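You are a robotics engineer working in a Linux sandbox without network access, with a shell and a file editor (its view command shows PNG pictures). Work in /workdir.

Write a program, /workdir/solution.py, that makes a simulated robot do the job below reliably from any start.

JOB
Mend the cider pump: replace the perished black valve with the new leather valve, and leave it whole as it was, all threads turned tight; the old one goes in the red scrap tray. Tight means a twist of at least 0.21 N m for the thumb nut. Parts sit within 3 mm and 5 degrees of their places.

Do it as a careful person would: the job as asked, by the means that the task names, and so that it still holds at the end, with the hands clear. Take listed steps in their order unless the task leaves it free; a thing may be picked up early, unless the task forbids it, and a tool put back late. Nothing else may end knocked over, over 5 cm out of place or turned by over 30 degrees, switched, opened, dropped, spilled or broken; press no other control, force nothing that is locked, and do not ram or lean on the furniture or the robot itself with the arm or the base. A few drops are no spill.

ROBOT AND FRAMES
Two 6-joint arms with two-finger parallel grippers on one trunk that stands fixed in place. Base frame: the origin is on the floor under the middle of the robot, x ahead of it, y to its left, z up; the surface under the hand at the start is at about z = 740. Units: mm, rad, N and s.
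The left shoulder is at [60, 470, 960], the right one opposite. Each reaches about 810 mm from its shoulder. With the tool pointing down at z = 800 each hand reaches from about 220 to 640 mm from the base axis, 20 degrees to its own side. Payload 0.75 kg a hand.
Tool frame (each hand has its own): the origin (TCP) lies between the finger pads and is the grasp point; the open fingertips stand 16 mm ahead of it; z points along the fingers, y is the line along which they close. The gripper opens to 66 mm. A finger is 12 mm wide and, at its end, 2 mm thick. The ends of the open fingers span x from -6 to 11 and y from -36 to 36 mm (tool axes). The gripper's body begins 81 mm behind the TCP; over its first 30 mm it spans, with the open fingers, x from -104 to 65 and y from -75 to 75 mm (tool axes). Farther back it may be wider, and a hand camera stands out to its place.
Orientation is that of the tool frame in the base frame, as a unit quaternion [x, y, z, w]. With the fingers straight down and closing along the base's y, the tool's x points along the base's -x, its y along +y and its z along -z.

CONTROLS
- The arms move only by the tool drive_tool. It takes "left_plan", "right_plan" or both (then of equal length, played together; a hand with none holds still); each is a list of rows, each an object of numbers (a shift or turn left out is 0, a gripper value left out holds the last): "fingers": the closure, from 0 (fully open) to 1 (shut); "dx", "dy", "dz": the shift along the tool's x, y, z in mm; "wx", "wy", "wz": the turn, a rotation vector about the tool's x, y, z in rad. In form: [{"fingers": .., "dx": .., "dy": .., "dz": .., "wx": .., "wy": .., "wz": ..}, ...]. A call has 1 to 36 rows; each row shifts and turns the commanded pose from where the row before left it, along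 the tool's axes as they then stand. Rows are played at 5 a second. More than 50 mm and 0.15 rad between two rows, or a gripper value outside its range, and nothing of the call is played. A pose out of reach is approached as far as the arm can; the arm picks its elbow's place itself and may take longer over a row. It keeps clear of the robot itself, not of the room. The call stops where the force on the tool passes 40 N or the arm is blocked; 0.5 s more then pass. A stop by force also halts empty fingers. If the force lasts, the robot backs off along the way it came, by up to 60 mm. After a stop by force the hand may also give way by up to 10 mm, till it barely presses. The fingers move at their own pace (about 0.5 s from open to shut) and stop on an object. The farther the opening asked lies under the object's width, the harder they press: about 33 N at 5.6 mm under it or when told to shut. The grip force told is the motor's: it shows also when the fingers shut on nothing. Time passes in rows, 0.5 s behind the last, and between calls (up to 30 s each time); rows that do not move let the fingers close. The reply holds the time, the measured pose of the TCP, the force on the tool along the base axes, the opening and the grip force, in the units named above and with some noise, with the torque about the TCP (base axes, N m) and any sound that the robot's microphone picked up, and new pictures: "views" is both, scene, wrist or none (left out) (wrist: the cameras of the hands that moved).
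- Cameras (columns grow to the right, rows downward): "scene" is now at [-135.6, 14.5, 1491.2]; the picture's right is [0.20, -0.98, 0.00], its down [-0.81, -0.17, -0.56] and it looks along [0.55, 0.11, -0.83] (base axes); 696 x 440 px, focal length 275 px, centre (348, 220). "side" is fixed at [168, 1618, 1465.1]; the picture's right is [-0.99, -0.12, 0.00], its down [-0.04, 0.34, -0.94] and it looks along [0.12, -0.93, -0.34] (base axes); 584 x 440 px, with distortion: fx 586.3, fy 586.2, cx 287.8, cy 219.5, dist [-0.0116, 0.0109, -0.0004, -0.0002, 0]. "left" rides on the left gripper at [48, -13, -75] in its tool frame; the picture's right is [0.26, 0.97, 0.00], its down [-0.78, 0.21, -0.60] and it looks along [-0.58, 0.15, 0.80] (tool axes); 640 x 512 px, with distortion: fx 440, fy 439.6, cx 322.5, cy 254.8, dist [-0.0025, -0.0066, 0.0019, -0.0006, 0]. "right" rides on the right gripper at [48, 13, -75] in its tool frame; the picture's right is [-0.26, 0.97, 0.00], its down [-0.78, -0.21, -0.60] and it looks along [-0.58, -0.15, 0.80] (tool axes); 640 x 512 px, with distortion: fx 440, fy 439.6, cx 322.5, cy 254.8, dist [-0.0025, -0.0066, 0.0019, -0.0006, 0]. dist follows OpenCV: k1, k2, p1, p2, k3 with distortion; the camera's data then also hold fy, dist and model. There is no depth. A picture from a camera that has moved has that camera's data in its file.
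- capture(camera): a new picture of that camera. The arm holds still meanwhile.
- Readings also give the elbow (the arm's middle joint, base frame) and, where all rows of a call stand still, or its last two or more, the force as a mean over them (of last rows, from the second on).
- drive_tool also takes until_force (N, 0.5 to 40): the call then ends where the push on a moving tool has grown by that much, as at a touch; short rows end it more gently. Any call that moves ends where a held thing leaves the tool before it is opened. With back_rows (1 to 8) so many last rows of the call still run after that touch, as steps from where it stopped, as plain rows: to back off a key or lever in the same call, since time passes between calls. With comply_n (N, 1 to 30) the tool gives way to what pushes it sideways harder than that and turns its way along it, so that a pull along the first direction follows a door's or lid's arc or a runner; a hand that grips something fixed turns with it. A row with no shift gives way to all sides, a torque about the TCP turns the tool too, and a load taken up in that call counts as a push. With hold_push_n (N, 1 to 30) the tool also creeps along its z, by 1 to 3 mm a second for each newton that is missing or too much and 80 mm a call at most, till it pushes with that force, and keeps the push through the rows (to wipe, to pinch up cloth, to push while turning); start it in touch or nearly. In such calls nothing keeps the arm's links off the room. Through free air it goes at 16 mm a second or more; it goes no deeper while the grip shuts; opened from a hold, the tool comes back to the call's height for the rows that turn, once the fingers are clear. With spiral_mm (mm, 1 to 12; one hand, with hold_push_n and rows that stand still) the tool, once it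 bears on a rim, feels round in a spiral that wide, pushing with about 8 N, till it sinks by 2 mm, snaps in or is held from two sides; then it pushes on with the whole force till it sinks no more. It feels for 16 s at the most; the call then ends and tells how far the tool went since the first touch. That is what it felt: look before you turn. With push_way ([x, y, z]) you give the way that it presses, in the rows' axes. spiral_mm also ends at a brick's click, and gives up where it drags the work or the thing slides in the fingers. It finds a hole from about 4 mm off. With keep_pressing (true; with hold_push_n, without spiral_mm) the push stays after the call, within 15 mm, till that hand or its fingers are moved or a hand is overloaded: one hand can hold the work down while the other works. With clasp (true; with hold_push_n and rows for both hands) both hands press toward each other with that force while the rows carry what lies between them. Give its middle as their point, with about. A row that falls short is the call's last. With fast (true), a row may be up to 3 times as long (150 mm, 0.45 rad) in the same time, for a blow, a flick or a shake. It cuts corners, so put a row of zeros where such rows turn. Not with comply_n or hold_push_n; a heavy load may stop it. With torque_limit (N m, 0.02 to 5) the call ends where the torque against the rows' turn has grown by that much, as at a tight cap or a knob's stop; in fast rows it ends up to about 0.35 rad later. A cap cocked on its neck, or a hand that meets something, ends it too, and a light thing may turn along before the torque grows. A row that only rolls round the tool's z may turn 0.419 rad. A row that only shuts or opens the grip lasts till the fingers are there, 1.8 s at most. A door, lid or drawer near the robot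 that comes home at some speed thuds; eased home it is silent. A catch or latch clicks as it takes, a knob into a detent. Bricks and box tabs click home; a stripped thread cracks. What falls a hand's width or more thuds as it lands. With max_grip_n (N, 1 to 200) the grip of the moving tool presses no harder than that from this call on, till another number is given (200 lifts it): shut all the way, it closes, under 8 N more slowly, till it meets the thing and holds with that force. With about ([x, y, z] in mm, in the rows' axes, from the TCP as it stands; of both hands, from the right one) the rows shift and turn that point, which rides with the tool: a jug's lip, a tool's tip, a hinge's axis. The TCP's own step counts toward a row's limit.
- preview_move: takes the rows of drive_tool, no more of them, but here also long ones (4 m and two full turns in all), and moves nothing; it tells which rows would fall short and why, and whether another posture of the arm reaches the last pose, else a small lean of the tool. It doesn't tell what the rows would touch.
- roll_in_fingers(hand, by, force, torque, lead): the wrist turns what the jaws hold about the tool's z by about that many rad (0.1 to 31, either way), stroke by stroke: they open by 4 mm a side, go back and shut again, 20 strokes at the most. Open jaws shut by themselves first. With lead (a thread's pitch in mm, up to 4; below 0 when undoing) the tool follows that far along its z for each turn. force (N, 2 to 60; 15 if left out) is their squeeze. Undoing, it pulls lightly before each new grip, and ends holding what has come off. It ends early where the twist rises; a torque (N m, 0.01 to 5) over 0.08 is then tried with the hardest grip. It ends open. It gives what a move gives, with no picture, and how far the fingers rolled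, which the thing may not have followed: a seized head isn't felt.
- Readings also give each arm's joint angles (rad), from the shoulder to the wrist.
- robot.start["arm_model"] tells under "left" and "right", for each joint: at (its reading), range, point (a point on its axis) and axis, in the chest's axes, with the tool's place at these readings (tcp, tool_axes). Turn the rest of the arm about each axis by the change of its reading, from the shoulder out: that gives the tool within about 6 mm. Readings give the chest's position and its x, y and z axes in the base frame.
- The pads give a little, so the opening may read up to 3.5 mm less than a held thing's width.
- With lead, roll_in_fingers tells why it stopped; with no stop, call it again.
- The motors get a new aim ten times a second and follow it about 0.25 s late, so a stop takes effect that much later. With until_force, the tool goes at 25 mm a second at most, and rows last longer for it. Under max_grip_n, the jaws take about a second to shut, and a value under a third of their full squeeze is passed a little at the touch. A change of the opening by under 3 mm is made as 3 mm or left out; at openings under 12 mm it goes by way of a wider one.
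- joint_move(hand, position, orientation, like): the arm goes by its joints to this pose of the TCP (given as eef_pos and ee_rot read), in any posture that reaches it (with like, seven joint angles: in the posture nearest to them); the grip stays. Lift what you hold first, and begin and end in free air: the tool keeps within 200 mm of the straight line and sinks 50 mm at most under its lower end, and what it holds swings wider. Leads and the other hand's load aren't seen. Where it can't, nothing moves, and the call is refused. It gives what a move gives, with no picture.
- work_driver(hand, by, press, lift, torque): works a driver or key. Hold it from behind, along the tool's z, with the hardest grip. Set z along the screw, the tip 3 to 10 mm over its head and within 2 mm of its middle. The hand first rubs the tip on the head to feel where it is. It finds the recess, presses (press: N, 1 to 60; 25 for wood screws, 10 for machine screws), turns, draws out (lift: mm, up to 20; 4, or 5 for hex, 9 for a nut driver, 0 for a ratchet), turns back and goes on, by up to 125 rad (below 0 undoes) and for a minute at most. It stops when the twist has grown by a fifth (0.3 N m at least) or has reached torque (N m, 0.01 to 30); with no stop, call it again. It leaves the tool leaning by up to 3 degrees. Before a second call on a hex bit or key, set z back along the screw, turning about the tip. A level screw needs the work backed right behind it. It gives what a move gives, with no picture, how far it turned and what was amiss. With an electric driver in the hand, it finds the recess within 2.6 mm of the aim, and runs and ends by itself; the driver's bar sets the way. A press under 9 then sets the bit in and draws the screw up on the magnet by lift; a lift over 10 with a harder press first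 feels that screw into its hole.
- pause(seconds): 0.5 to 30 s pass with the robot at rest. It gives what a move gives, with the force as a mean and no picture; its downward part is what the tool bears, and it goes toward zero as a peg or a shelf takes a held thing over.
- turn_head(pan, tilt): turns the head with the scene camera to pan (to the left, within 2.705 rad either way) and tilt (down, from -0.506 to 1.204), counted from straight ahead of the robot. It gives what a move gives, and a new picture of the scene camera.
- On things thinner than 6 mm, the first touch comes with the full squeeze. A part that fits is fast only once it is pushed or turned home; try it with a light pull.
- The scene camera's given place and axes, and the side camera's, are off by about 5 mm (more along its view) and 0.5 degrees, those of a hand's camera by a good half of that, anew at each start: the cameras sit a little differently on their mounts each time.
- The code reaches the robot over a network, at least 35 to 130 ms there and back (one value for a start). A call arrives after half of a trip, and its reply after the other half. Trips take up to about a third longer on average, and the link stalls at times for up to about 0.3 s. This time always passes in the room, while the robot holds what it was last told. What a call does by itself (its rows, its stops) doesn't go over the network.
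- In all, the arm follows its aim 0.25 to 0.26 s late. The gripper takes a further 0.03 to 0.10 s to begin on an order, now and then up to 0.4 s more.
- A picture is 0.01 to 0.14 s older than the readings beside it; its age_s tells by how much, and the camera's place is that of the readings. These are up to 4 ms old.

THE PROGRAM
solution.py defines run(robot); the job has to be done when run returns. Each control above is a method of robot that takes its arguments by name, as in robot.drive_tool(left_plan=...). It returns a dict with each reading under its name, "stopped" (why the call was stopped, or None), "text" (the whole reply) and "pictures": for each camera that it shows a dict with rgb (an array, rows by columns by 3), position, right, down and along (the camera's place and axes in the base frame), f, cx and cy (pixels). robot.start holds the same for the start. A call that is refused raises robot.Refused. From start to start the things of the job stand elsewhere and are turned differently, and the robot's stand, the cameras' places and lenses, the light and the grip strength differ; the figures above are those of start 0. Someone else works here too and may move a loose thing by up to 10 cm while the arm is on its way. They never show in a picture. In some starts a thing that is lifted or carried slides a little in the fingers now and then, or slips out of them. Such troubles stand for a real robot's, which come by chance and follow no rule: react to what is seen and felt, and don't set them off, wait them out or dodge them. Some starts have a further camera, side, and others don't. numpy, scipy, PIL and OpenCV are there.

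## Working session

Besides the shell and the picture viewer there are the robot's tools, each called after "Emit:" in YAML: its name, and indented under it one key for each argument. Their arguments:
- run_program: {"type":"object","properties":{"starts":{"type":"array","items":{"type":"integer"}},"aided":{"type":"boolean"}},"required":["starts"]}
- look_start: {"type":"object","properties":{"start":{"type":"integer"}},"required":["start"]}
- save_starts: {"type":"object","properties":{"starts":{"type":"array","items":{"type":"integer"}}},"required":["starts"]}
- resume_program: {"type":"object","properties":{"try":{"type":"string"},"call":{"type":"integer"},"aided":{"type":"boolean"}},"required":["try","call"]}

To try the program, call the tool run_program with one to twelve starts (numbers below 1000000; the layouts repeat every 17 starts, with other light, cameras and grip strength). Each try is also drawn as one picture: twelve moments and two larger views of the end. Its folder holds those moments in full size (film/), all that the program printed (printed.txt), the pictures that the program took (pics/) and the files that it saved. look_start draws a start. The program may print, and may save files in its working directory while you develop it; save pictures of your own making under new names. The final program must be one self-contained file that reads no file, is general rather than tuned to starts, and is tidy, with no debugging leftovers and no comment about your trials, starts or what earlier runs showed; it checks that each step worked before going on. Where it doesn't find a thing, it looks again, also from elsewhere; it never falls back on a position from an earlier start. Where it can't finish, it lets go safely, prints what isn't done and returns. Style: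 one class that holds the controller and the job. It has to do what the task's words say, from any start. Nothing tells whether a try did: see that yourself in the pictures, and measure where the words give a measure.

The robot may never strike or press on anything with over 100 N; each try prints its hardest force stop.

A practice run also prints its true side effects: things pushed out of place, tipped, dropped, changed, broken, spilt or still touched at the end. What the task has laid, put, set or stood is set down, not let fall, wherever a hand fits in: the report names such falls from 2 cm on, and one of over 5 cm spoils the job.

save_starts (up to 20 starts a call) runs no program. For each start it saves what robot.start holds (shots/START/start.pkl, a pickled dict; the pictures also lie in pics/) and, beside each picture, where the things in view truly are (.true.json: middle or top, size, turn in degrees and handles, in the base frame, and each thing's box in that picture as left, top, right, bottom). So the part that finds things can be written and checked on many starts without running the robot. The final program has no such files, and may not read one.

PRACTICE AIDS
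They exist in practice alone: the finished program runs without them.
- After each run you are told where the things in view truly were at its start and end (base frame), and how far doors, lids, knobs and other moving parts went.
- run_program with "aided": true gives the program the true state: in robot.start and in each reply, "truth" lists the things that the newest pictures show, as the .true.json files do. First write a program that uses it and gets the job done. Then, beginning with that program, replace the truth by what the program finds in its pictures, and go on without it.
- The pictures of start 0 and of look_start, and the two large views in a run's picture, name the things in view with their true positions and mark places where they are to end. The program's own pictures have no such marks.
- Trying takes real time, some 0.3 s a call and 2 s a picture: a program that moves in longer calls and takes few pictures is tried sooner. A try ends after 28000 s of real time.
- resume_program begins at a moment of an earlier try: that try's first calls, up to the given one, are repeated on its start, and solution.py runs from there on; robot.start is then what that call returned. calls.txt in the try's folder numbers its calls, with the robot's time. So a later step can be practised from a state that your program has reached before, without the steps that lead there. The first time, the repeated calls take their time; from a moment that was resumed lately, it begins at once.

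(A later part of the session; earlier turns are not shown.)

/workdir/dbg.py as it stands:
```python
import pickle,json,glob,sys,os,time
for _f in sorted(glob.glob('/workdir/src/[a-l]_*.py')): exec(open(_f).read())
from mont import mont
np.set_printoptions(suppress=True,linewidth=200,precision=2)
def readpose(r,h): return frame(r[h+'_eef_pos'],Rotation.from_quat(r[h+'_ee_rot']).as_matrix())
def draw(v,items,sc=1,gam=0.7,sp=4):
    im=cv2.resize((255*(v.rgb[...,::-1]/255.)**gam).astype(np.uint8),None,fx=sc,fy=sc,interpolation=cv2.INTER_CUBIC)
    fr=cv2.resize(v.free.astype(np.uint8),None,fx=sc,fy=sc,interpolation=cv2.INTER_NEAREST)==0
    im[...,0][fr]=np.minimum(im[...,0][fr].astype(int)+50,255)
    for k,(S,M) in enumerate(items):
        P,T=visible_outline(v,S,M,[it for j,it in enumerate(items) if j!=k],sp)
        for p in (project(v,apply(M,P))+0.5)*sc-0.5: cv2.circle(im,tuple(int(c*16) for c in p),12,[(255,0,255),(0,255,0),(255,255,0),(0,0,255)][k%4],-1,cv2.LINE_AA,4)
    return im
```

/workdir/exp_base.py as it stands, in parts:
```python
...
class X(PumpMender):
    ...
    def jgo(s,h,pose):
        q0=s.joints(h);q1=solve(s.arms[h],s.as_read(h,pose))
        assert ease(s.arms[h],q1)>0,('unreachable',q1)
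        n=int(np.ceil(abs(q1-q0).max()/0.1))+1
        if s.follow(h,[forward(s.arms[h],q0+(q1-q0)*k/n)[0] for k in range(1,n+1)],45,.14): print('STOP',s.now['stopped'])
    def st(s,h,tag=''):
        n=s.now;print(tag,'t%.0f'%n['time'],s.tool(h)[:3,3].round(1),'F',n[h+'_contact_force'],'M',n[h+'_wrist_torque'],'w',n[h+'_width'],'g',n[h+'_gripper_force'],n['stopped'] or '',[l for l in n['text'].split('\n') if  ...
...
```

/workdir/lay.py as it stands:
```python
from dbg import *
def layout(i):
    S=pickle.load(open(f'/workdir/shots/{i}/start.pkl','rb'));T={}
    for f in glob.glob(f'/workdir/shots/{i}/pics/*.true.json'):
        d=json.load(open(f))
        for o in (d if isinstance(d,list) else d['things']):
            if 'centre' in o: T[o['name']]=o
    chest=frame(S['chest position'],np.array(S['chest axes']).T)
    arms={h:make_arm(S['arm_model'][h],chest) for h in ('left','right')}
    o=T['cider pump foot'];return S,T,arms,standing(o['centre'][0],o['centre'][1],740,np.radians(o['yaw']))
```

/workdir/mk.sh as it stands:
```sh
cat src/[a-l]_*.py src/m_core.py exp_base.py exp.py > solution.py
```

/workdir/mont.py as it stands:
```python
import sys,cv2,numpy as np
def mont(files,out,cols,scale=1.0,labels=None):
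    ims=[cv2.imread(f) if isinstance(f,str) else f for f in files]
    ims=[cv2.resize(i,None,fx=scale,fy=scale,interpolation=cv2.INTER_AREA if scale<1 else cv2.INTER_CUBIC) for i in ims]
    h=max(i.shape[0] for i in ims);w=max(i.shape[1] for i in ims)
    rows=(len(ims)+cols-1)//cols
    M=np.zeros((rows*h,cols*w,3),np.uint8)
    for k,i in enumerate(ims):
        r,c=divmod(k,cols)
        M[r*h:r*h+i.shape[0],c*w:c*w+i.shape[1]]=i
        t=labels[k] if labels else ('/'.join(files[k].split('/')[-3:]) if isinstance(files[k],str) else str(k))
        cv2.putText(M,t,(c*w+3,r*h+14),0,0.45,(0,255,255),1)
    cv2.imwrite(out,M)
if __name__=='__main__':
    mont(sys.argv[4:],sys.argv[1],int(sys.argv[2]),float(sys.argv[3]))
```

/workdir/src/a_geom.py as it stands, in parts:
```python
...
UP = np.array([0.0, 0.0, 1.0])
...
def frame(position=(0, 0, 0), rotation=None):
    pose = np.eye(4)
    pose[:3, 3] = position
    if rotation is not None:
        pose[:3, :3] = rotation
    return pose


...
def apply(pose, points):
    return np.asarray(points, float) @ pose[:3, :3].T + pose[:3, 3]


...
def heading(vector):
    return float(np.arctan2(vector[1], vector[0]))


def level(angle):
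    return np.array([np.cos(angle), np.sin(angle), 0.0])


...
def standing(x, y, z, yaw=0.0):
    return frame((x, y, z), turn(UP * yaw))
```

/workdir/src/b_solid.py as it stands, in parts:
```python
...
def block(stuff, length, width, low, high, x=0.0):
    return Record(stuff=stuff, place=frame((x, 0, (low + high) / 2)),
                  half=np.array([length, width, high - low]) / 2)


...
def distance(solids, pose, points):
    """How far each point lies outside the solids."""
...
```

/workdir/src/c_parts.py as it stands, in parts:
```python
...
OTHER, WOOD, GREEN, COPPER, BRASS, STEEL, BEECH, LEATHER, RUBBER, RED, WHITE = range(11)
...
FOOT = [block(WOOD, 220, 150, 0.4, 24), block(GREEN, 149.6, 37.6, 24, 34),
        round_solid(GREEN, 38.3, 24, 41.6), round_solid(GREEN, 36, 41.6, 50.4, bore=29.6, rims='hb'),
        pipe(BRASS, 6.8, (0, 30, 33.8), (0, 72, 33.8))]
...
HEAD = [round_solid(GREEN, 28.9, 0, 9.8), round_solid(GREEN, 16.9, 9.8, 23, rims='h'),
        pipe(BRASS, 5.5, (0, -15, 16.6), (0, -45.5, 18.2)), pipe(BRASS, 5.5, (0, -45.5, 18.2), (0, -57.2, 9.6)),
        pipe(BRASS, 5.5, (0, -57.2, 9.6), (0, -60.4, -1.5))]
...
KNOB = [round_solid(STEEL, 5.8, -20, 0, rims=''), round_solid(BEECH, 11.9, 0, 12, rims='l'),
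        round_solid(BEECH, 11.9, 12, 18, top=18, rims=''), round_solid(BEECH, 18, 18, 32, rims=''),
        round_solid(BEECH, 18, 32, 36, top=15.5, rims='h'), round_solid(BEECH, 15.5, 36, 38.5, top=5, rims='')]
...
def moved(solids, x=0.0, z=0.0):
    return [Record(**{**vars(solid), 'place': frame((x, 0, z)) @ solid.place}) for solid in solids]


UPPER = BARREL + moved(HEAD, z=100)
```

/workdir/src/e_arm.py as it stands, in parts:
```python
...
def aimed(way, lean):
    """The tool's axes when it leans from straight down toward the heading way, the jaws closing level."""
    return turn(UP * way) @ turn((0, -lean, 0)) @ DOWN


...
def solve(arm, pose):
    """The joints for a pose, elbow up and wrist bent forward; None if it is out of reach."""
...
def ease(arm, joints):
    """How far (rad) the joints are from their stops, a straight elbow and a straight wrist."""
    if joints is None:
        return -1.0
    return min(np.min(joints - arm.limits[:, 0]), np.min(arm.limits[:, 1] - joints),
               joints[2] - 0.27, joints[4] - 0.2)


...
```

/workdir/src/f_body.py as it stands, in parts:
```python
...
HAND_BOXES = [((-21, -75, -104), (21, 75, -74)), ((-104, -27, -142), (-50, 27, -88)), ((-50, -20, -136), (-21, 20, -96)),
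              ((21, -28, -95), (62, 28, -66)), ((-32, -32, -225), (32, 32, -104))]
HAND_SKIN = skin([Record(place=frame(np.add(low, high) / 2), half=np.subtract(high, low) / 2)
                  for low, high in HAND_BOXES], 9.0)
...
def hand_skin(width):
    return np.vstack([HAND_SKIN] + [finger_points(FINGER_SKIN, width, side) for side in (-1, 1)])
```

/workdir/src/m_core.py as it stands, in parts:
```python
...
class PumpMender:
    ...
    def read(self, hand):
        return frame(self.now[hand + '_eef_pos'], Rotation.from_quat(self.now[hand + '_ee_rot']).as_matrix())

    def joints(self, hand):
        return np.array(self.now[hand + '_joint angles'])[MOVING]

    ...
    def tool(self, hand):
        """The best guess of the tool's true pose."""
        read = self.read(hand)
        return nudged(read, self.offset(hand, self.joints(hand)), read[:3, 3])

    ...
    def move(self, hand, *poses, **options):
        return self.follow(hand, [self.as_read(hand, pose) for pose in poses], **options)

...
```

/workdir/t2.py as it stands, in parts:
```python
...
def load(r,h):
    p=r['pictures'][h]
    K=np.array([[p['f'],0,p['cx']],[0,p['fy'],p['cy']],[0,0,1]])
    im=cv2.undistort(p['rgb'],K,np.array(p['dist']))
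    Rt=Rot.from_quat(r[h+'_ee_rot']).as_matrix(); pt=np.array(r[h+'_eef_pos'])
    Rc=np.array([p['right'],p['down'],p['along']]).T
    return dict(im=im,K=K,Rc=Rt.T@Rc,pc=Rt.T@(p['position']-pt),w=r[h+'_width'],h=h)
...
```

View /workdir/runs/026_start9/film.png

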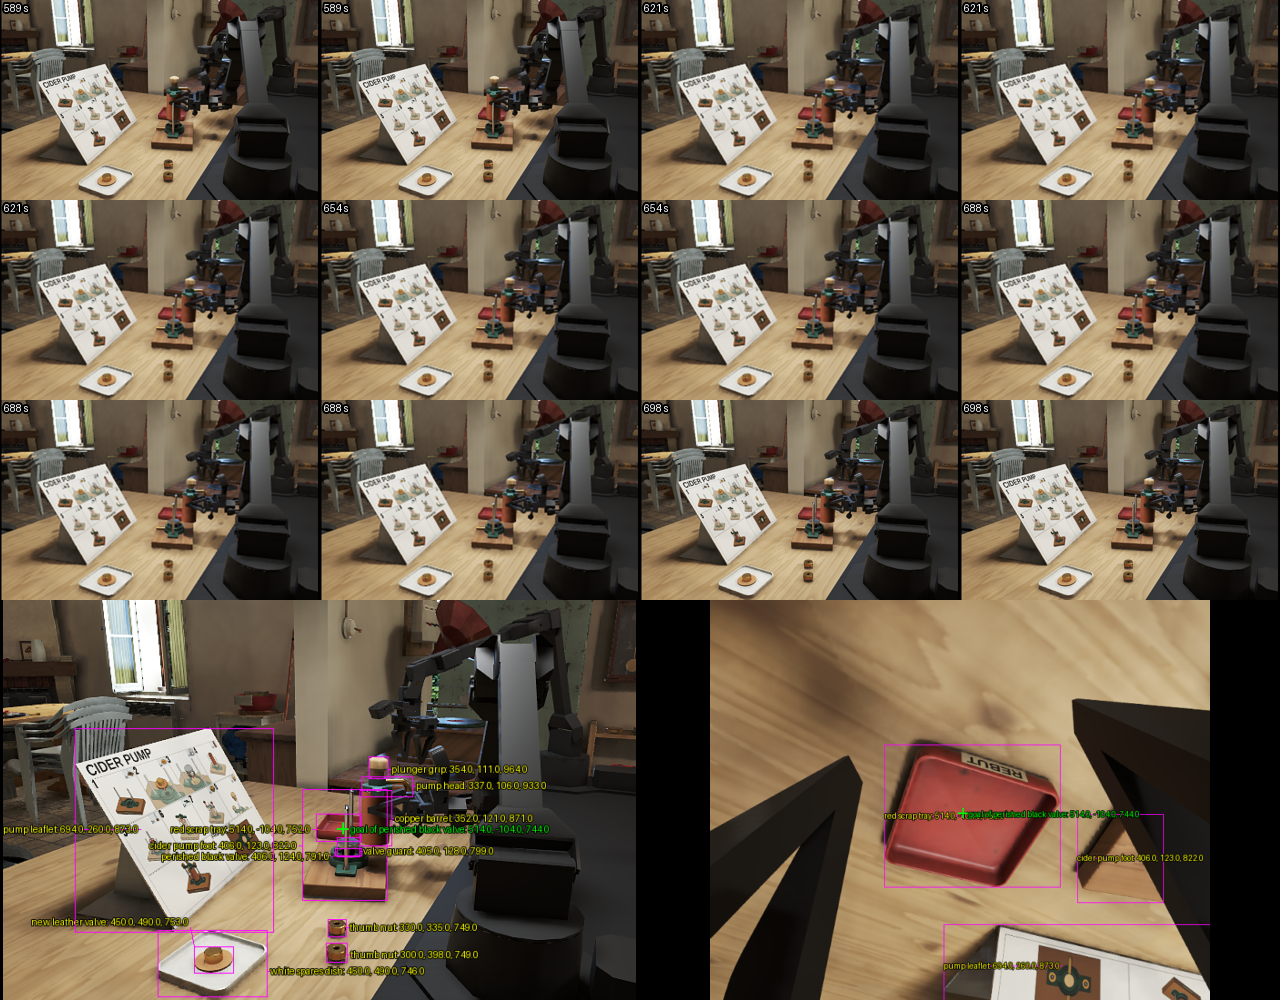

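```bash
cd /workdir; python3 -c "
from dbg import *
D=pickle.load(open('runs/026_start9/log.pkl','rb'))['keep']['D']
for h in ('left','right'):
  for j in range(6):
    R=[]
    for a,b in zip(D[42:],D[43:]):
        mv=(b['q'][h][j]-a['q'][h][j])*1e3;e=(b['q'][h][j]-b['dq'][-1][j])*1e3;n=len(b['dq'])
        if n!=2 and abs(mv)>2.5: R.append((mv,e,n))
    R=sorted(R);print(h,j,' '.join('%.0f:%.1f%s'%(m,e,'s' if n==3 else '') for m,e,n in R))
"
cat > exp.py <<'EOF'
RESUME=('021_start9',9)
def job(x):
    h='left';o='right';x.now=x.robot.pause(seconds=.5)
    x.move(o,frame([0,-80,60])@x.tool(o));x.st(o);x.jgo(o,frame((380,-200,930),aimed(.9,0)));x.st(o);x.st(h);print(x.joints(h))
    T=x.tool(h);x.move(h,frame(-T[:3,2]*60)@T);x.st(h);print(x.joints(h));x.move(h,frame([0,0,50])@x.tool(h));x.st(h);print(x.joints(h));print(x.now['text'])
EOF
sh mk.sh
```

```text
left 0 -31:3.7s -30:-0.0 -29:-0.4 -20:-0.6 -18:5.2s -18:2.6s -17:2.3 -17:3.9s -16:4.1s -15:2.6 -14:5.2s -12:2.7 -12:3.4 -12:2.8 -12:3.8s -5:4.6s 3:-0.6 3:-4.3 5:-2.4s 5:-4.0 7:-0.9s 12:0.0 18:-1.0s 18:-0.8s 20:-0.8s 20:-0.4 21:-3.3s 24:-2.3s 26:2.7 27:-2.2s 35:1.4
left 1 4:2.1
left 2 -28:9.3s -22:0.7s -20:12.9s -18:9.1s -16:5.4s -15:7.9s -10:10.2 -9:10.5s -8:12.3 -7:4.2s -6:13.5 -5:11.9s -4:15.8 3:-4.4s 5:-2.9s 6:-6.7 7:-7.0 9:-10.0 9:8.2 13:-2.9s 15:-5.6s 16:-4.3s 18:-5.1 19:-11.6 20:-11.2 22:-5.1 25:-2.5
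left 3 -31:9.6 -22:8.0 -22:10.4 -18:8.9 -16:10.0 -16:12.7s -14:9.4s -14:10.8 -13:6.4s -9:6.6 -8:6.6s -8:7.5 -5:9.0 -4:8.1s -3:5.4s -3:9.0 3:2.9s 3:8.8s 3:4.5s 5:-1.1 5:7.1s 6:3.1 8:1.9s 8:3.2s 11:-1.1s 13:-1.1 15:-2.9s 15:2.9s 18:3.6 25:-0.5 27:-0.7 27:0.1s
left 4 -21:-0.3s -19:1.1s -18:0.5 -17:-1.4 -15:1.2 -14:0.4s -13:2.1 -12:-1.3s -11:5.0s -9:-2.7s -6:1.2s -5:-0.3 -4:-0.4s 3:-4.6s 4:-5.2 4:-8.4 5:-6.1 6:-8.3s 9:-3.4s 10:1.2s 15:-7.8s 17:-9.4s 21:-5.6 28:-2.6 32:-6.0s
left 5 -40:4.4s -31:9.1 -22:13.6 -22:6.9 -19:11.2s -17:11.8 -15:5.1s -14:10.4s -14:14.9 -13:8.0 -12:8.6 -11:10.4s -4:10.6s -3:3.5s -3:4.1s -3:9.6s 3:6.3 4:7.6 6:2.7 7:2.7s 8:3.3s 9:10.6 9:1.5 11:3.9s 11:3.3s 13:7.5s 15:4.9s 16:5.5s 18:3.5s 18:6.7 21:3.8 23:4.4 24:3.2 25:7.2
right 0 -29:1.6 -28:-1.0s -25:-0.6 -20:0.1 -19:0.6 -19:0.7s -18:-1.3s -18:0.3 -17:-0.8s -17:-2.1 -17:1.6s -17:-0.5s -16:-1.8 -16:0.2s -13:2.0 3:-3.9 6:-2.4s 7:-3.4s 8:-3.2 11:-1.1 13:-4.8 18:-6.5s 19:-2.1s 19:-4.9s 19:-5.9 21:-1.5s 21:-3.1s 22:-4.9 27:-2.1s 36:-2.0
right 1 -9:14.5 -9:19.2 -9:11.9s -8:15.4s -7:15.0 -6:21.1 -5:14.9 7:-6.3 7:-9.0 8:-10.0s 10:-10.6s
right 2 -25:9.1s -22:0.6s -17:15.4s -16:9.2s -15:15.8s -14:8.7 -13:5.3 -13:8.1s -11:9.7 -11:11.0s -9:5.9s -6:7.3s -5:14.4 -5:4.3 3:-2.9s 3:1.2 5:-2.4s 5:-7.1s 6:-12.8 7:-7.4 13:-3.6s 13:-2.2s 13:-11.6s 16:-3.8 16:-9.1 18:-4.9 19:-12.5 21:-11.8 25:-4.0
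right 3 -31:7.8 -26:-0.9s -24:4.4 -24:1.8 -23:5.6 -21:4.5 -15:4.4 -14:2.0s -9:4.5 -9:4.7s -7:-0.2 -7:4.6 -5:0.5 -4:6.4s -3:4.8s 5:1.0 5:-1.3s 6:-0.9s 6:-1.3s 7:0.3s 9:-1.5 9:-3.9 16:-2.5 18:-2.8s 18:-0.4 19:0.0s 23:-1.5 24:-3.8s 25:-5.3 27:-2.2s
right 4 -22:5.8s -18:0.7 -18:7.0s -12:2.7s -11:2.0 -11:3.6s -11:5.2s -9:4.6s -8:7.1s -6:9.4 -6:7.0 -5:3.2 -4:0.8s -3:0.5s -3:6.0s 4:-7.3s 5:-5.7 8:-3.6s 10:-3.2 17:-8.7s 19:-6.1s 21:1.7 26:-11.2s 29:-2.4
right 5 -31:1.5s -29:-1.6 -27:3.3 -21:-4.5 -19:-5.7 -17:2.5 -16:2.5s -16:-6.0 -15:-2.9s -14:2.3s -12:-0.1s -11:-3.9 -6:-4.4 -6:-0.3 -5:-2.6s -3:-9.1s 3:-0.8 4:-1.6s 6:-1.3 9:-3.3s 10:-0.5s 10:-9.8s 11:-0.8 11:-8.7s 11:-8.8s 12:-7.3 13:-8.0s 13:-7.0 15:-9.5s 17:-2.4s 17:-9.9s 18:-6.9 19:-8.2 19:-0.7 22:-11.7
```

Emit:
resume_program:
  try: "021_start9"
  call: 393
  aided: true

```text
start 9: the program ran to its end; ended at 596 s after 5 calls; force stops 1, the hardest at 40 N; side effects: cp barrel is still touched; picture: runs/027_start9/film.png
truly, at the start (base frame, mm): cider pump foot middle [377.0, 117.0, 822.0], turned -83.0 degrees; new leather valve middle [450.0, 490.0, 753.0], turned -90.0 degrees; copper barrel middle [377.0, 117.0, 836.0], turned -83.0 degrees; pump plunger middle [377.0, 117.0, 875.0], turned -83.0 degrees; pump head middle [359.0, 115.0, 899.0], turned -83.0 degrees; thumb nut middle [371.0, 174.0, 905.0], turned -83.0 degrees; thumb nut middle [384.0, 59.0, 905.0], turned -83.0 degrees; plunger grip middle [377.0, 117.0, 946.0], turned -83.0 degrees; red scrap tray top [514.0, -104.0, 744.0], turned -76.0 degrees; white spares dish middle [450.0, 490.0, 746.0], turned -90.0 degrees; pump leaflet middle [694.0, 260.0, 873.0], turned -79.0 degrees; red scrap tray middle [514.0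, -104.0, 752.0], turned -76.0 degrees
truly, at the end (base frame, mm): cider pump foot middle [406.0, 123.0, 822.0], turned -70.0 degrees; new leather valve middle [450.0, 490.0, 753.0], turned -90.0 degrees; valve guard middle [405.0, 128.0, 799.0], turned -70.0 degrees; copper barrel middle [349.0, 116.0, 877.0], turned -70.0 degrees; pump head middle [333.0, 102.0, 939.0], turned -70.0 degrees; thumb nut middle [330.0, 335.0, 749.0], turned -169.0 degrees; thumb nut middle [300.0, 398.0, 749.0], turned -108.0 degrees; plunger grip middle [350.0, 106.0, 969.0], turned -70.0 degrees; perished black valve middle [406.0, 124.0, 791.0], turned -71.0 degrees; red scrap tray top [514.0, -104.0, 744.0], turned -76.0 degrees; red scrap tray middle [514.0, -104.0, 752.0], turned -76.0 degrees; pump leaflet middle [694.0, 260.0, 873.0], turned -79.0 degrees; white spares dish middle [450.0, 490.0, 746.0], turned -90.0 degrees
 t592 [ 312.8  -95.4 1008.5] F [3.7, 6.2, 0.5] M [0.08, -0.19, 0.03] w 65.9 g 0.1  
 t593 [ 379.5 -203.1  927.4] F [-5.5, -3.6, -0.5] M [0.06, -0.15, -0.01] w 65.9 g 0.0  
 t593 [406.6 128.6 897.1] F [2.2, -5.7, -17.5] M [-0.01, 0.09, -0.06] w 53.2 g 32.7  
[ 1.21  0.78  1.67 -1.6   1.56  2.41]
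 t594 [348.  104.9 902.1] F [-0.8, 2.7, -11.7] M [-0.03, 0.03, -0.18] w 53.2 g 32.6  
[ 1.35  0.78  1.66 -1.51  1.65  2.4 ]
 t596 [348.9 114.4 896.5] F [-1.0, 3.5, -8.1] M [0.08, -0.23, 0.02] w 53.2 g 32.4 stopped in row 2 (left hand): the force on the tool passed its limit at 40 N (the readings are from after the stop); the commanded pose is now the measured one 
[ 1.35  0.79  1.68 -1.49  1.66  2.33]
time: 595.5
left_eef_pos: [346.5, 106.1, 899.0]
left_ee_rot: [-0.07, 0.697, 0.17, 0.694]
left_contact_force: [-1.0, 3.5, -8.1]
left_wrist_torque: [0.08, -0.23, 0.02]
left_width: 53.2
left_gripper_force: 32.4
left_joint angles: [1.346, 0.787, 0.0, 1.681, -1.492, 1.658, 2.33]
left_elbow: [117.1, 221.9, 1129.9]
right_eef_pos: [380.3, -200.7, 924.9]
right_ee_rot: [-0.44, 0.898, 0.009, 0.002]
right_contact_force: [-2.7, -2.9, -1.1]
right_wrist_torque: [0.13, -0.14, -0.03]
right_width: 65.9
right_gripper_force: 0.0
right_joint angles: [0.691, 0.271, 0.0, 1.67, 0.017, 1.194, -0.227]
right_elbow: [165.9, -382.2, 1233.0]
left joints allow a turn about the tool's z of: [5.236, -0.698]
chest position: [0.1, 0.1, 959.9]
chest axes: [[1.0, 0.0, -0.0001], [0.0, 1.0, 0.0], [0.0001, 0.0, 1.0]]
stops so far: 2, the hardest at 40 N
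stopped in row 2 (left hand): the force on the tool passed its limit at 40 N (the readings are from after the stop); the commanded pose is now the measured one
```

```bash
cd /workdir
python3 - <<'EOF'
import re
s=open('/workdir/src/f_body.py').read()
s=s.replace("((-32, -32, -225), (32, 32, -104))]","((-32, -32, -160), (45, 32, -104)), ((-32, -32, -222), (32, 32, -160))]")
open('/workdir/src/f_body.py','w').write(s)
EOF
cat > t12.py <<'EOF'
from lay import *
PUMP=FOOT+moved(UPPER,z=46)+moved(KNOB,z=186)
BODY=[block(OTHER,600,1400,700,832,x=-110)]
F0=standing(0,0,740)
def g(F,z,d,a,back=0,up=0):
    w=heading(F[:3,1])+a
    return frame(F[:3,3]+UP*(z+up)-level(w)*(back+3),aimed(w,np.pi/2-d))
Z=(76,86,96,106,116,126);DD=(0,.1,.2,.3,.4,.5,.6,.7)
for a in (0,.15,.3):
  for z in Z: print(a,z,['%.0f/%.0f'%(distance(PUMP[:1]+PUMP[1:7]+PUMP[8:9]+PUMP[10:],F0,apply(g(F0,z,d,a),hand_skin(66))).min(),apply(g(F0,z,d,a),hand_skin(66))[:,2].min()-786) for d in DD])
for i in range(17):
    S,T,arms,F=layout(i);out='%2d %s %4.0f'%(i,F[:2,3].round(),np.degrees(heading(F[:3,0])))
    for h in arms:
        out+=' | '+h[0]
        for z,d in ((116,.1),(106,.2),(96,.3),(86,.4),(80,.5),(76,.6)):
            P=[g(F,z,d,0),g(F,z,d,0,50),g(F,z,d,0,80,35)]
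            out+=' %3.0f/%4.2f'%(min(distance(BODY,np.eye(4),apply(p,HAND_SKIN)).min() for p in P),min(ease(arms[h],solve(arms[h],p)) for p in P))
    print(out)
EOF
python3 t12.py
```

```text
0 76 ['-6/-32', '-0/-25', '7/-18', '8/-10', '3/-1', '1/7', '-1/14', '-6/13']
0 86 ['0/-22', '7/-15', '14/-8', '11/0', '8/9', '2/17', '-1/24', '-4/23']
0 96 ['10/-12', '14/-5', '14/2', '8/10', '1/19', '-1/27', '-1/34', '-2/33']
0 106 ['14/-2', '14/5', '8/12', '3/20', '1/29', '0/37', '-1/44', '-1/43']
0 116 ['14/8', '10/15', '8/22', '6/30', '4/39', '4/47', '3/54', '2/53']
0 126 ['9/18', '8/25', '7/32', '5/40', '3/49', '2/57', '1/64', '-0/63']
0.15 76 ['-10/-32', '-3/-25', '4/-18', '8/-10', '3/-1', '1/7', '-1/14', '-6/13']
0.15 86 ['0/-22', '7/-15', '10/-8', '9/0', '8/9', '2/17', '-1/24', '-4/23']
0.15 96 ['10/-12', '11/-5', '10/2', '8/10', '1/19', '-1/27', '-1/34', '-2/33']
0.15 106 ['11/-2', '11/5', '8/12', '4/20', '2/29', '0/37', '-1/44', '-2/43']
0.15 116 ['11/8', '10/15', '8/22', '6/30', '4/39', '1/47', '-1/54', '-3/53']
0.15 126 ['7/18', '5/25', '3/32', '1/40', '-1/49', '-2/57', '-3/64', '-4/63']
0.3 76 ['-10/-32', '-3/-25', '4/-18', '4/-10', '3/-1', '1/7', '-1/14', '-6/13']
0.3 86 ['0/-22', '5/-15', '5/-8', '4/0', '3/9', '2/17', '-1/24', '-4/23']
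0.3 96 ['6/-12', '5/-5', '5/2', '4/10', '2/19', '-1/27', '-2/34', '-3/33']
0.3 106 ['6/-2', '5/5', '5/12', '4/20', '3/29', '-1/37', '-3/44', '-4/43']
0.3 116 ['6/8', '5/15', '5/22', '1/30', '-2/39', '-4/47', '-3/54', '-5/53']
0.3 126 ['3/18', '0/25', '-2/32', '-4/40', '-4/49', '-4/57', '-4/64', '-5/63']
 0 [391.  52.] -109 | l  -6/0.24  -1/0.28   4/0.33   8/0.39  15/0.47  21/0.45 | r  -6/-1.00  -1/-1.00   4/-1.00   8/-1.00  15/-1.00  21/-1.00
 1 [463.  55.]  -62 | l  20/0.04  30/0.07  42/0.10  55/0.12  70/0.15  81/0.18 | r  20/0.29  30/0.31  42/0.32  55/0.32  70/0.31  81/0.26
 2 [397.  36.] -105 | l  -5/0.34   0/0.38   4/0.43   9/0.49  18/0.53  23/0.50 | r  -5/-0.04   0/-0.01   4/0.02   9/0.04  18/0.07  23/0.10
 3 [403. -72.]  -61 | l   8/-1.00   6/-1.00  10/-1.00  16/-1.00  26/-1.00  35/-1.00 | r   8/0.07   6/0.10  10/0.14  16/0.18  26/0.25  35/0.33
 4 [394.  75.]  -79 | l  -6/0.36  -1/0.38   4/0.41   8/0.43  15/0.45  21/0.48 | r  -6/0.18  -1/0.20   4/0.22   8/0.23  15/0.24  21/0.25
 5 [375.  69.]  -59 | l  -6/0.14  -1/0.16   1/0.19   6/0.22  13/0.25  18/0.29 | r  -6/0.35  -1/0.37   1/0.39   6/0.40  13/0.40  18/0.34
 6 [405.  74.]  -64 | l   6/0.20   5/0.22   9/0.25  16/0.27  26/0.30  34/0.34 | r   6/0.29   5/0.31   9/0.33  16/0.33  26/0.34  34/0.35
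 7 [376.  72.] -129 | l  -3/-0.02   2/-0.00   6/0.02  12/0.05  20/0.10  27/0.17 | r  -3/-1.00   2/-1.00   6/-1.00  12/-1.00  20/-1.00  27/-1.00
 8 [413.  61.]  -77 | l   5/0.30   3/0.32   9/0.35  15/0.36  25/0.39  33/0.41 | r   5/0.23   3/0.25   9/0.26  15/0.27  25/0.28  33/0.29
 9 [377. 117.]  -83 | l  -7/0.41  -3/0.44  -1/0.47   2/0.52   7/0.57  11/0.60 | r  -7/-0.01  -3/0.01  -1/0.02   2/0.03   7/0.04  11/0.04
10 [357. -36.]  -87 | l  -9/0.18  -6/0.20  -6/0.22  -4/0.24  -0/0.26  -1/0.28 | r  -9/0.40  -6/0.42  -6/0.45  -4/0.46  -0/0.49  -1/0.51
11 [388.  95.]  -73 | l  -6/0.35  -1/0.38   2/0.40   6/0.43  14/0.46  19/0.49 | r  -6/0.19  -1/0.21   2/0.22   6/0.23  14/0.24  19/0.24
12 [378.  32.]  -63 | l  -6/0.06  -1/0.08   1/0.11   6/0.14  12/0.17  17/0.21 | r  -6/0.34  -1/0.38   1/0.44   6/0.45  12/0.46  17/0.38
13 [419. -34.]  -44 | l  20/-1.00  30/-1.00  42/-1.00  53/-1.00  62/-1.00  70/-1.00 | r  20/-0.04  30/-0.04  42/-0.02  53/-0.01  62/0.01  70/0.05
14 [407.  73.]  -70 | l   2/0.26   2/0.29   8/0.31  14/0.34  24/0.36  31/0.40 | r   2/0.25   2/0.27   8/0.29  14/0.30  24/0.31  31/0.31
15 [422. 108.] -119 | l  12/0.01  20/0.04  26/0.06  30/0.10  38/0.16  49/0.24 | r  12/-1.00  20/-1.00  26/-1.00  30/-1.00  38/-1.00  49/-1.00
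16 [309.  69.] -130 | l -17/-0.03 -20/-0.01 -23/0.02 -25/0.06 -21/0.12 -18/0.20 | r -17/-1.00 -20/-1.00 -23/-1.00 -25/-1.00 -21/-1.00 -18/-1.00
```

```bash
cd /workdir; cat > t12.py <<'EOF'
from lay import *
REST=FOOT+moved(HEAD,z=146)+moved(KNOB,z=186)
BODY=[block(OTHER,600,1400,700,832,x=-110)]
F0=standing(0,0,740)
def g(F,z,d,a,back=0,up=0):
    w=heading(F[:3,1])+a
    return frame(F[:3,3]+UP*(z+up)-level(w)*(back+5),aimed(w,np.pi/2-d))
Z=(86,96,106,116,122,128,134,140);DD=np.arange(11)*.1
H=hand_skin(66);H2=hand_skin(55)[len(HAND_SKIN):];H2=H2[np.abs(H2[:,1])>29.5];H=np.vstack([H,H2]);C={}
for a in (0,.2,.4,1.17,1.37,1.57,1.77,1.97,-1.57):
  print(a)
  for z in Z:
    for d in DD: C[a,z,d]=min(distance(REST,F0,apply(g(F0,z,d,a),H)).min(),apply(g(F0,z,d,a),H)[:,2].min()-786-5)
    if max(C[a,z,d] for d in DD)>3: print('  ',z,' '.join('%3.0f'%C[a,z,d] for d in DD))
G=[(s*a,z,d,c) for (a,z,d),c in C.items() if c>3.5 and a>=0 for s in (1,-1)]
for i in range(17):
    S,T,arms,F=layout(i);out='%2d %s %4.0f'%(i,F[:2,3].round(),np.degrees(heading(F[:3,0])))
    for h in arms:
      for front in (1,0):
        best=(-9,)
        for a,z,d,c in G:
            if (abs(a)<.8)!=front: continue
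            P=[g(F,z,d,a),g(F,z,d,a,40),g(F,z,d,a,0,40)]
            e=min(ease(arms[h],solve(arms[h],p)) for p in P)
            if min(e/.3,c/6)<=best[0]: continue
            b=min(distance(BODY,np.eye(4),apply(p,HAND_SKIN)).min() for p in P)
            best=max(best,(min(e/.3,c/6,b/12),a,z,d,e,c))
        out+=' | %s %4.1f'%(h[0],best[0])+(' a%5.2f z%3d d%.1f e%.1f c%.0f'%best[1:] if best[0]>.3 else ' '*24)
    print(out)
EOF
python3 t12.py
```

```text
0
   86 -27 -20 -13  -5   4   3  -1  -2  -7  -6  -5
   96 -17 -10  -3   5   2  -1  -1  -1  -4  -6  -6
   106  -7  -0   7   5   3   1  -0   0  -2  -3  -7
   116   3  10   9   8   6   5   4   4   1  -1  -4
   122   9  11  10   8   7   5   4   2  -0  -2  -4
   128   8   7   6   5   4   3   1  -1  -1  -3  -3
0.2
   86 -27 -20 -13  -5   4   3  -3  -2  -7  -6  -5
   96 -17 -10  -3   5   2  -3  -4  -2  -4  -6  -6
   106  -7  -0   7   5   3   1   1  -3  -4  -3  -7
   116   3  10   9   6   3   0  -2  -4  -5  -4  -5
   122   9   8   5   3   1  -1  -3  -5  -4  -4  -5
   128   5   4   2   1  -1  -2  -4  -4  -3  -3  -3
0.4
1.17
   86 -27 -20 -13  -5   4   3  -3  -4  -7  -6  -5
   96 -17 -10  -3   5   1  -4  -3  -3  -4  -6  -6
1.37
   86 -27 -20 -13  -5   4  -0  -3  -3  -7  -6  -5
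   96 -17 -10  -3   5   2  -4  -2  -2  -4  -6  -6
   106  -7  -0   7   1  -2  -3  -5  -4  -3  -3  -7
   116   3   8   5   2   1  -1  -0   1  -3  -4  -5
   122   9   8   5   3   3   3   3  -0  -3  -4  -4
   128   8   7   6   5   4   3   1  -1  -3  -5  -5
   134   5   5   5   4   4   1  -1  -2  -4  -5  -4
1.57
   86 -27 -20 -13  -5   4   1  -3  -2  -7  -6  -5
   96 -17 -10  -3   5   2  -4  -2  -2  -4  -6  -6
   106  -7  -0   6   0  -2  -3  -5  -4  -3  -3  -7
   116   3   7   4   2   1  -1  -0   1  -3  -1  -1
   122   9   7   4   3   2   3   4  -0  -1  -0  -0
   128   8   7   6   5   4   3   2  -0   2   1  -1
   134   5   5   5   4   4   3   2   2   2   1  -2
1.77
   86 -27 -20 -13  -5   4  -0  -3  -3  -7  -6  -5
   96 -17 -10  -3   5   2  -4  -2  -2  -4  -6  -6
   106  -7  -0   7   1  -2  -3  -5  -4  -3  -3  -7
   116   3   8   5   2   1  -1  -0   1  -3  -1  -2
   122   9   8   5   3   3   3   4   0  -1   0   0
   128   8   7   6   5   4   3   3   0   2   1   1
   134   5   5   5   4   4   3   3   2   2   1   1
1.97
   86 -27 -20 -13  -5   4   3  -3  -4  -7  -6  -5
   96 -17 -10  -3   5   1  -4  -3  -3  -4  -6  -6
-1.57
   86 -27 -20 -13  -5   4   1  -3  -2  -7  -6  -5
   96 -17 -10  -3   5   2  -4  -2  -2  -4  -6  -6
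   106  -7  -0   6   0  -2  -3  -5  -4  -3  -3  -7
   116   3   7   4   2   1  -1  -0   1  -3  -1  -1
   122   9   7   4   3   2   3   4  -0  -1  -0  -0
   128   8   7   6   5   4   3   2  -0   2   1  -1
   134   5   5   5   4   4   3   2   2   2   1  -2
 0 [391.  52.] -109 | l  1.3 a 0.00 z122 d0.3 e0.4 c8 | l  1.4 a-1.37 z116 d0.1 e0.4 c8 | r  0.4 a 0.20 z116 d0.3 e0.1 c6 | r  1.1 a 1.77 z106 d0.2 e0.3 c7
 1 [463.  55.]  -62 | l  1.0 a-0.20 z116 d0.3 e0.3 c6 | l  1.0 a-1.77 z106 d0.2 e0.3 c7 | r  1.3 a 0.00 z122 d0.3 e0.4 c8 | r  0.7 a 1.17 z 96 d0.3 e0.2 c5
 2 [397.  36.] -105 | l  1.4 a 0.00 z122 d0.3 e0.5 c8 | l  1.4 a-1.37 z116 d0.1 e0.4 c8 | r  0.8 a 0.20 z116 d0.3 e0.2 c6 | r  1.3 a 1.77 z122 d0.1 e0.4 c8
 3 [403. -72.]  -61 | l -3.3                         | l  0.9 a-1.97 z 96 d0.3 e0.4 c5 | r  1.0 a-0.20 z116 d0.3 e0.4 c6 | r  1.3 a 1.37 z122 d0.1 e0.4 c8
 4 [394.  75.]  -79 | l  1.4 a 0.00 z122 d0.3 e0.5 c8 | l  1.2 a-1.77 z128 d0.1 e0.3 c7 | r  1.0 a 0.20 z116 d0.3 e0.4 c6 | r  1.1 a 1.37 z128 d0.1 e0.3 c7
 5 [375.  69.]  -59 | l  1.0 a-0.20 z116 d0.3 e0.4 c6 | l  0.8 a-1.97 z 96 d0.3 e0.2 c5 | r  1.4 a 0.00 z122 d0.3 e0.5 c8 | r  0.9 a 1.37 z128 d0.2 e0.3 c6
 6 [405.  74.]  -64 | l  1.1 a 0.00 z122 d0.4 e0.4 c7 | l  0.9 a-1.97 z 96 d0.3 e0.4 c5 | r  1.3 a 0.00 z122 d0.3 e0.4 c8 | r  0.9 a 1.17 z 96 d0.3 e0.3 c5
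 7 [376.  72.] -129 | l  0.7 a 0.00 z122 d0.5 e0.2 c5 | l  1.2 a-1.37 z128 d0.1 e0.4 c7 | r -3.3                         | r  1.0 a 1.37 z128 d0.2 e0.3 c6
 8 [413.  61.]  -77 | l  1.4 a-0.20 z116 d0.2 e0.4 c9 | l  1.2 a-1.77 z122 d0.1 e0.4 c8 | r  1.2 a 0.20 z116 d0.2 e0.4 c9 | r  1.1 a 1.37 z128 d0.1 e0.3 c7
 9 [377. 117.]  -83 | l  1.4 a 0.00 z122 d0.3 e0.5 c8 | l  1.1 a-1.77 z106 d0.2 e0.3 c7 | r  0.7 a 0.20 z116 d0.3 e0.2 c6 | r  1.0 a 1.37 z128 d0.1 e0.3 c7
10 [357. -36.]  -87 | l  1.1 a 0.00 z122 d0.4 e0.3 c7 | l  1.3 a-1.77 z122 d0.1 e0.4 c8 | r  1.1 a 0.00 z122 d0.4 e0.6 c7 | r  1.4 a 1.77 z116 d0.1 e0.4 c8
11 [388.  95.]  -73 | l  1.4 a 0.00 z122 d0.3 e0.5 c8 | l  1.0 a-1.77 z128 d0.2 e0.3 c6 | r  1.0 a 0.20 z116 d0.3 e0.4 c6 | r  1.0 a 1.37 z128 d0.2 e0.3 c6
12 [378.  32.]  -63 | l  1.0 a-0.20 z116 d0.3 e0.3 c6 | l  0.9 a-1.97 z 96 d0.3 e0.3 c5 | r  1.4 a 0.00 z122 d0.3 e0.5 c8 | r  1.1 a 1.37 z128 d0.1 e0.3 c7
13 [419. -34.]  -44 | l -3.3                         | l  1.0 a-1.37 z106 d0.2 e0.3 c7 | r  0.6 a-0.20 z116 d0.3 e0.2 c6 | r  0.9 a 1.17 z 96 d0.3 e0.3 c5
14 [407.  73.]  -70 | l  1.3 a 0.00 z122 d0.3 e0.4 c8 | l  1.0 a-1.77 z128 d0.2 e0.3 c6 | r  1.2 a 0.20 z116 d0.2 e0.4 c9 | r  1.0 a 1.37 z128 d0.2 e0.3 c6
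15 [422. 108.] -119 | l  0.9 a 0.20 z116 d0.3 e0.3 c6 | l  1.2 a-1.37 z122 d0.1 e0.4 c8 | r -3.3                         | r  1.0 a 1.77 z128 d0.2 e0.3 c6
16 [309.  69.] -130 | l  0.7 a 0.00 z116 d0.6 e0.2 c4 | l  1.4 a-1.37 z128 d0.0 e0.4 c8 | r -3.3                         | r  0.7 a 1.57 z134 d0.3 e0.3 c4
```

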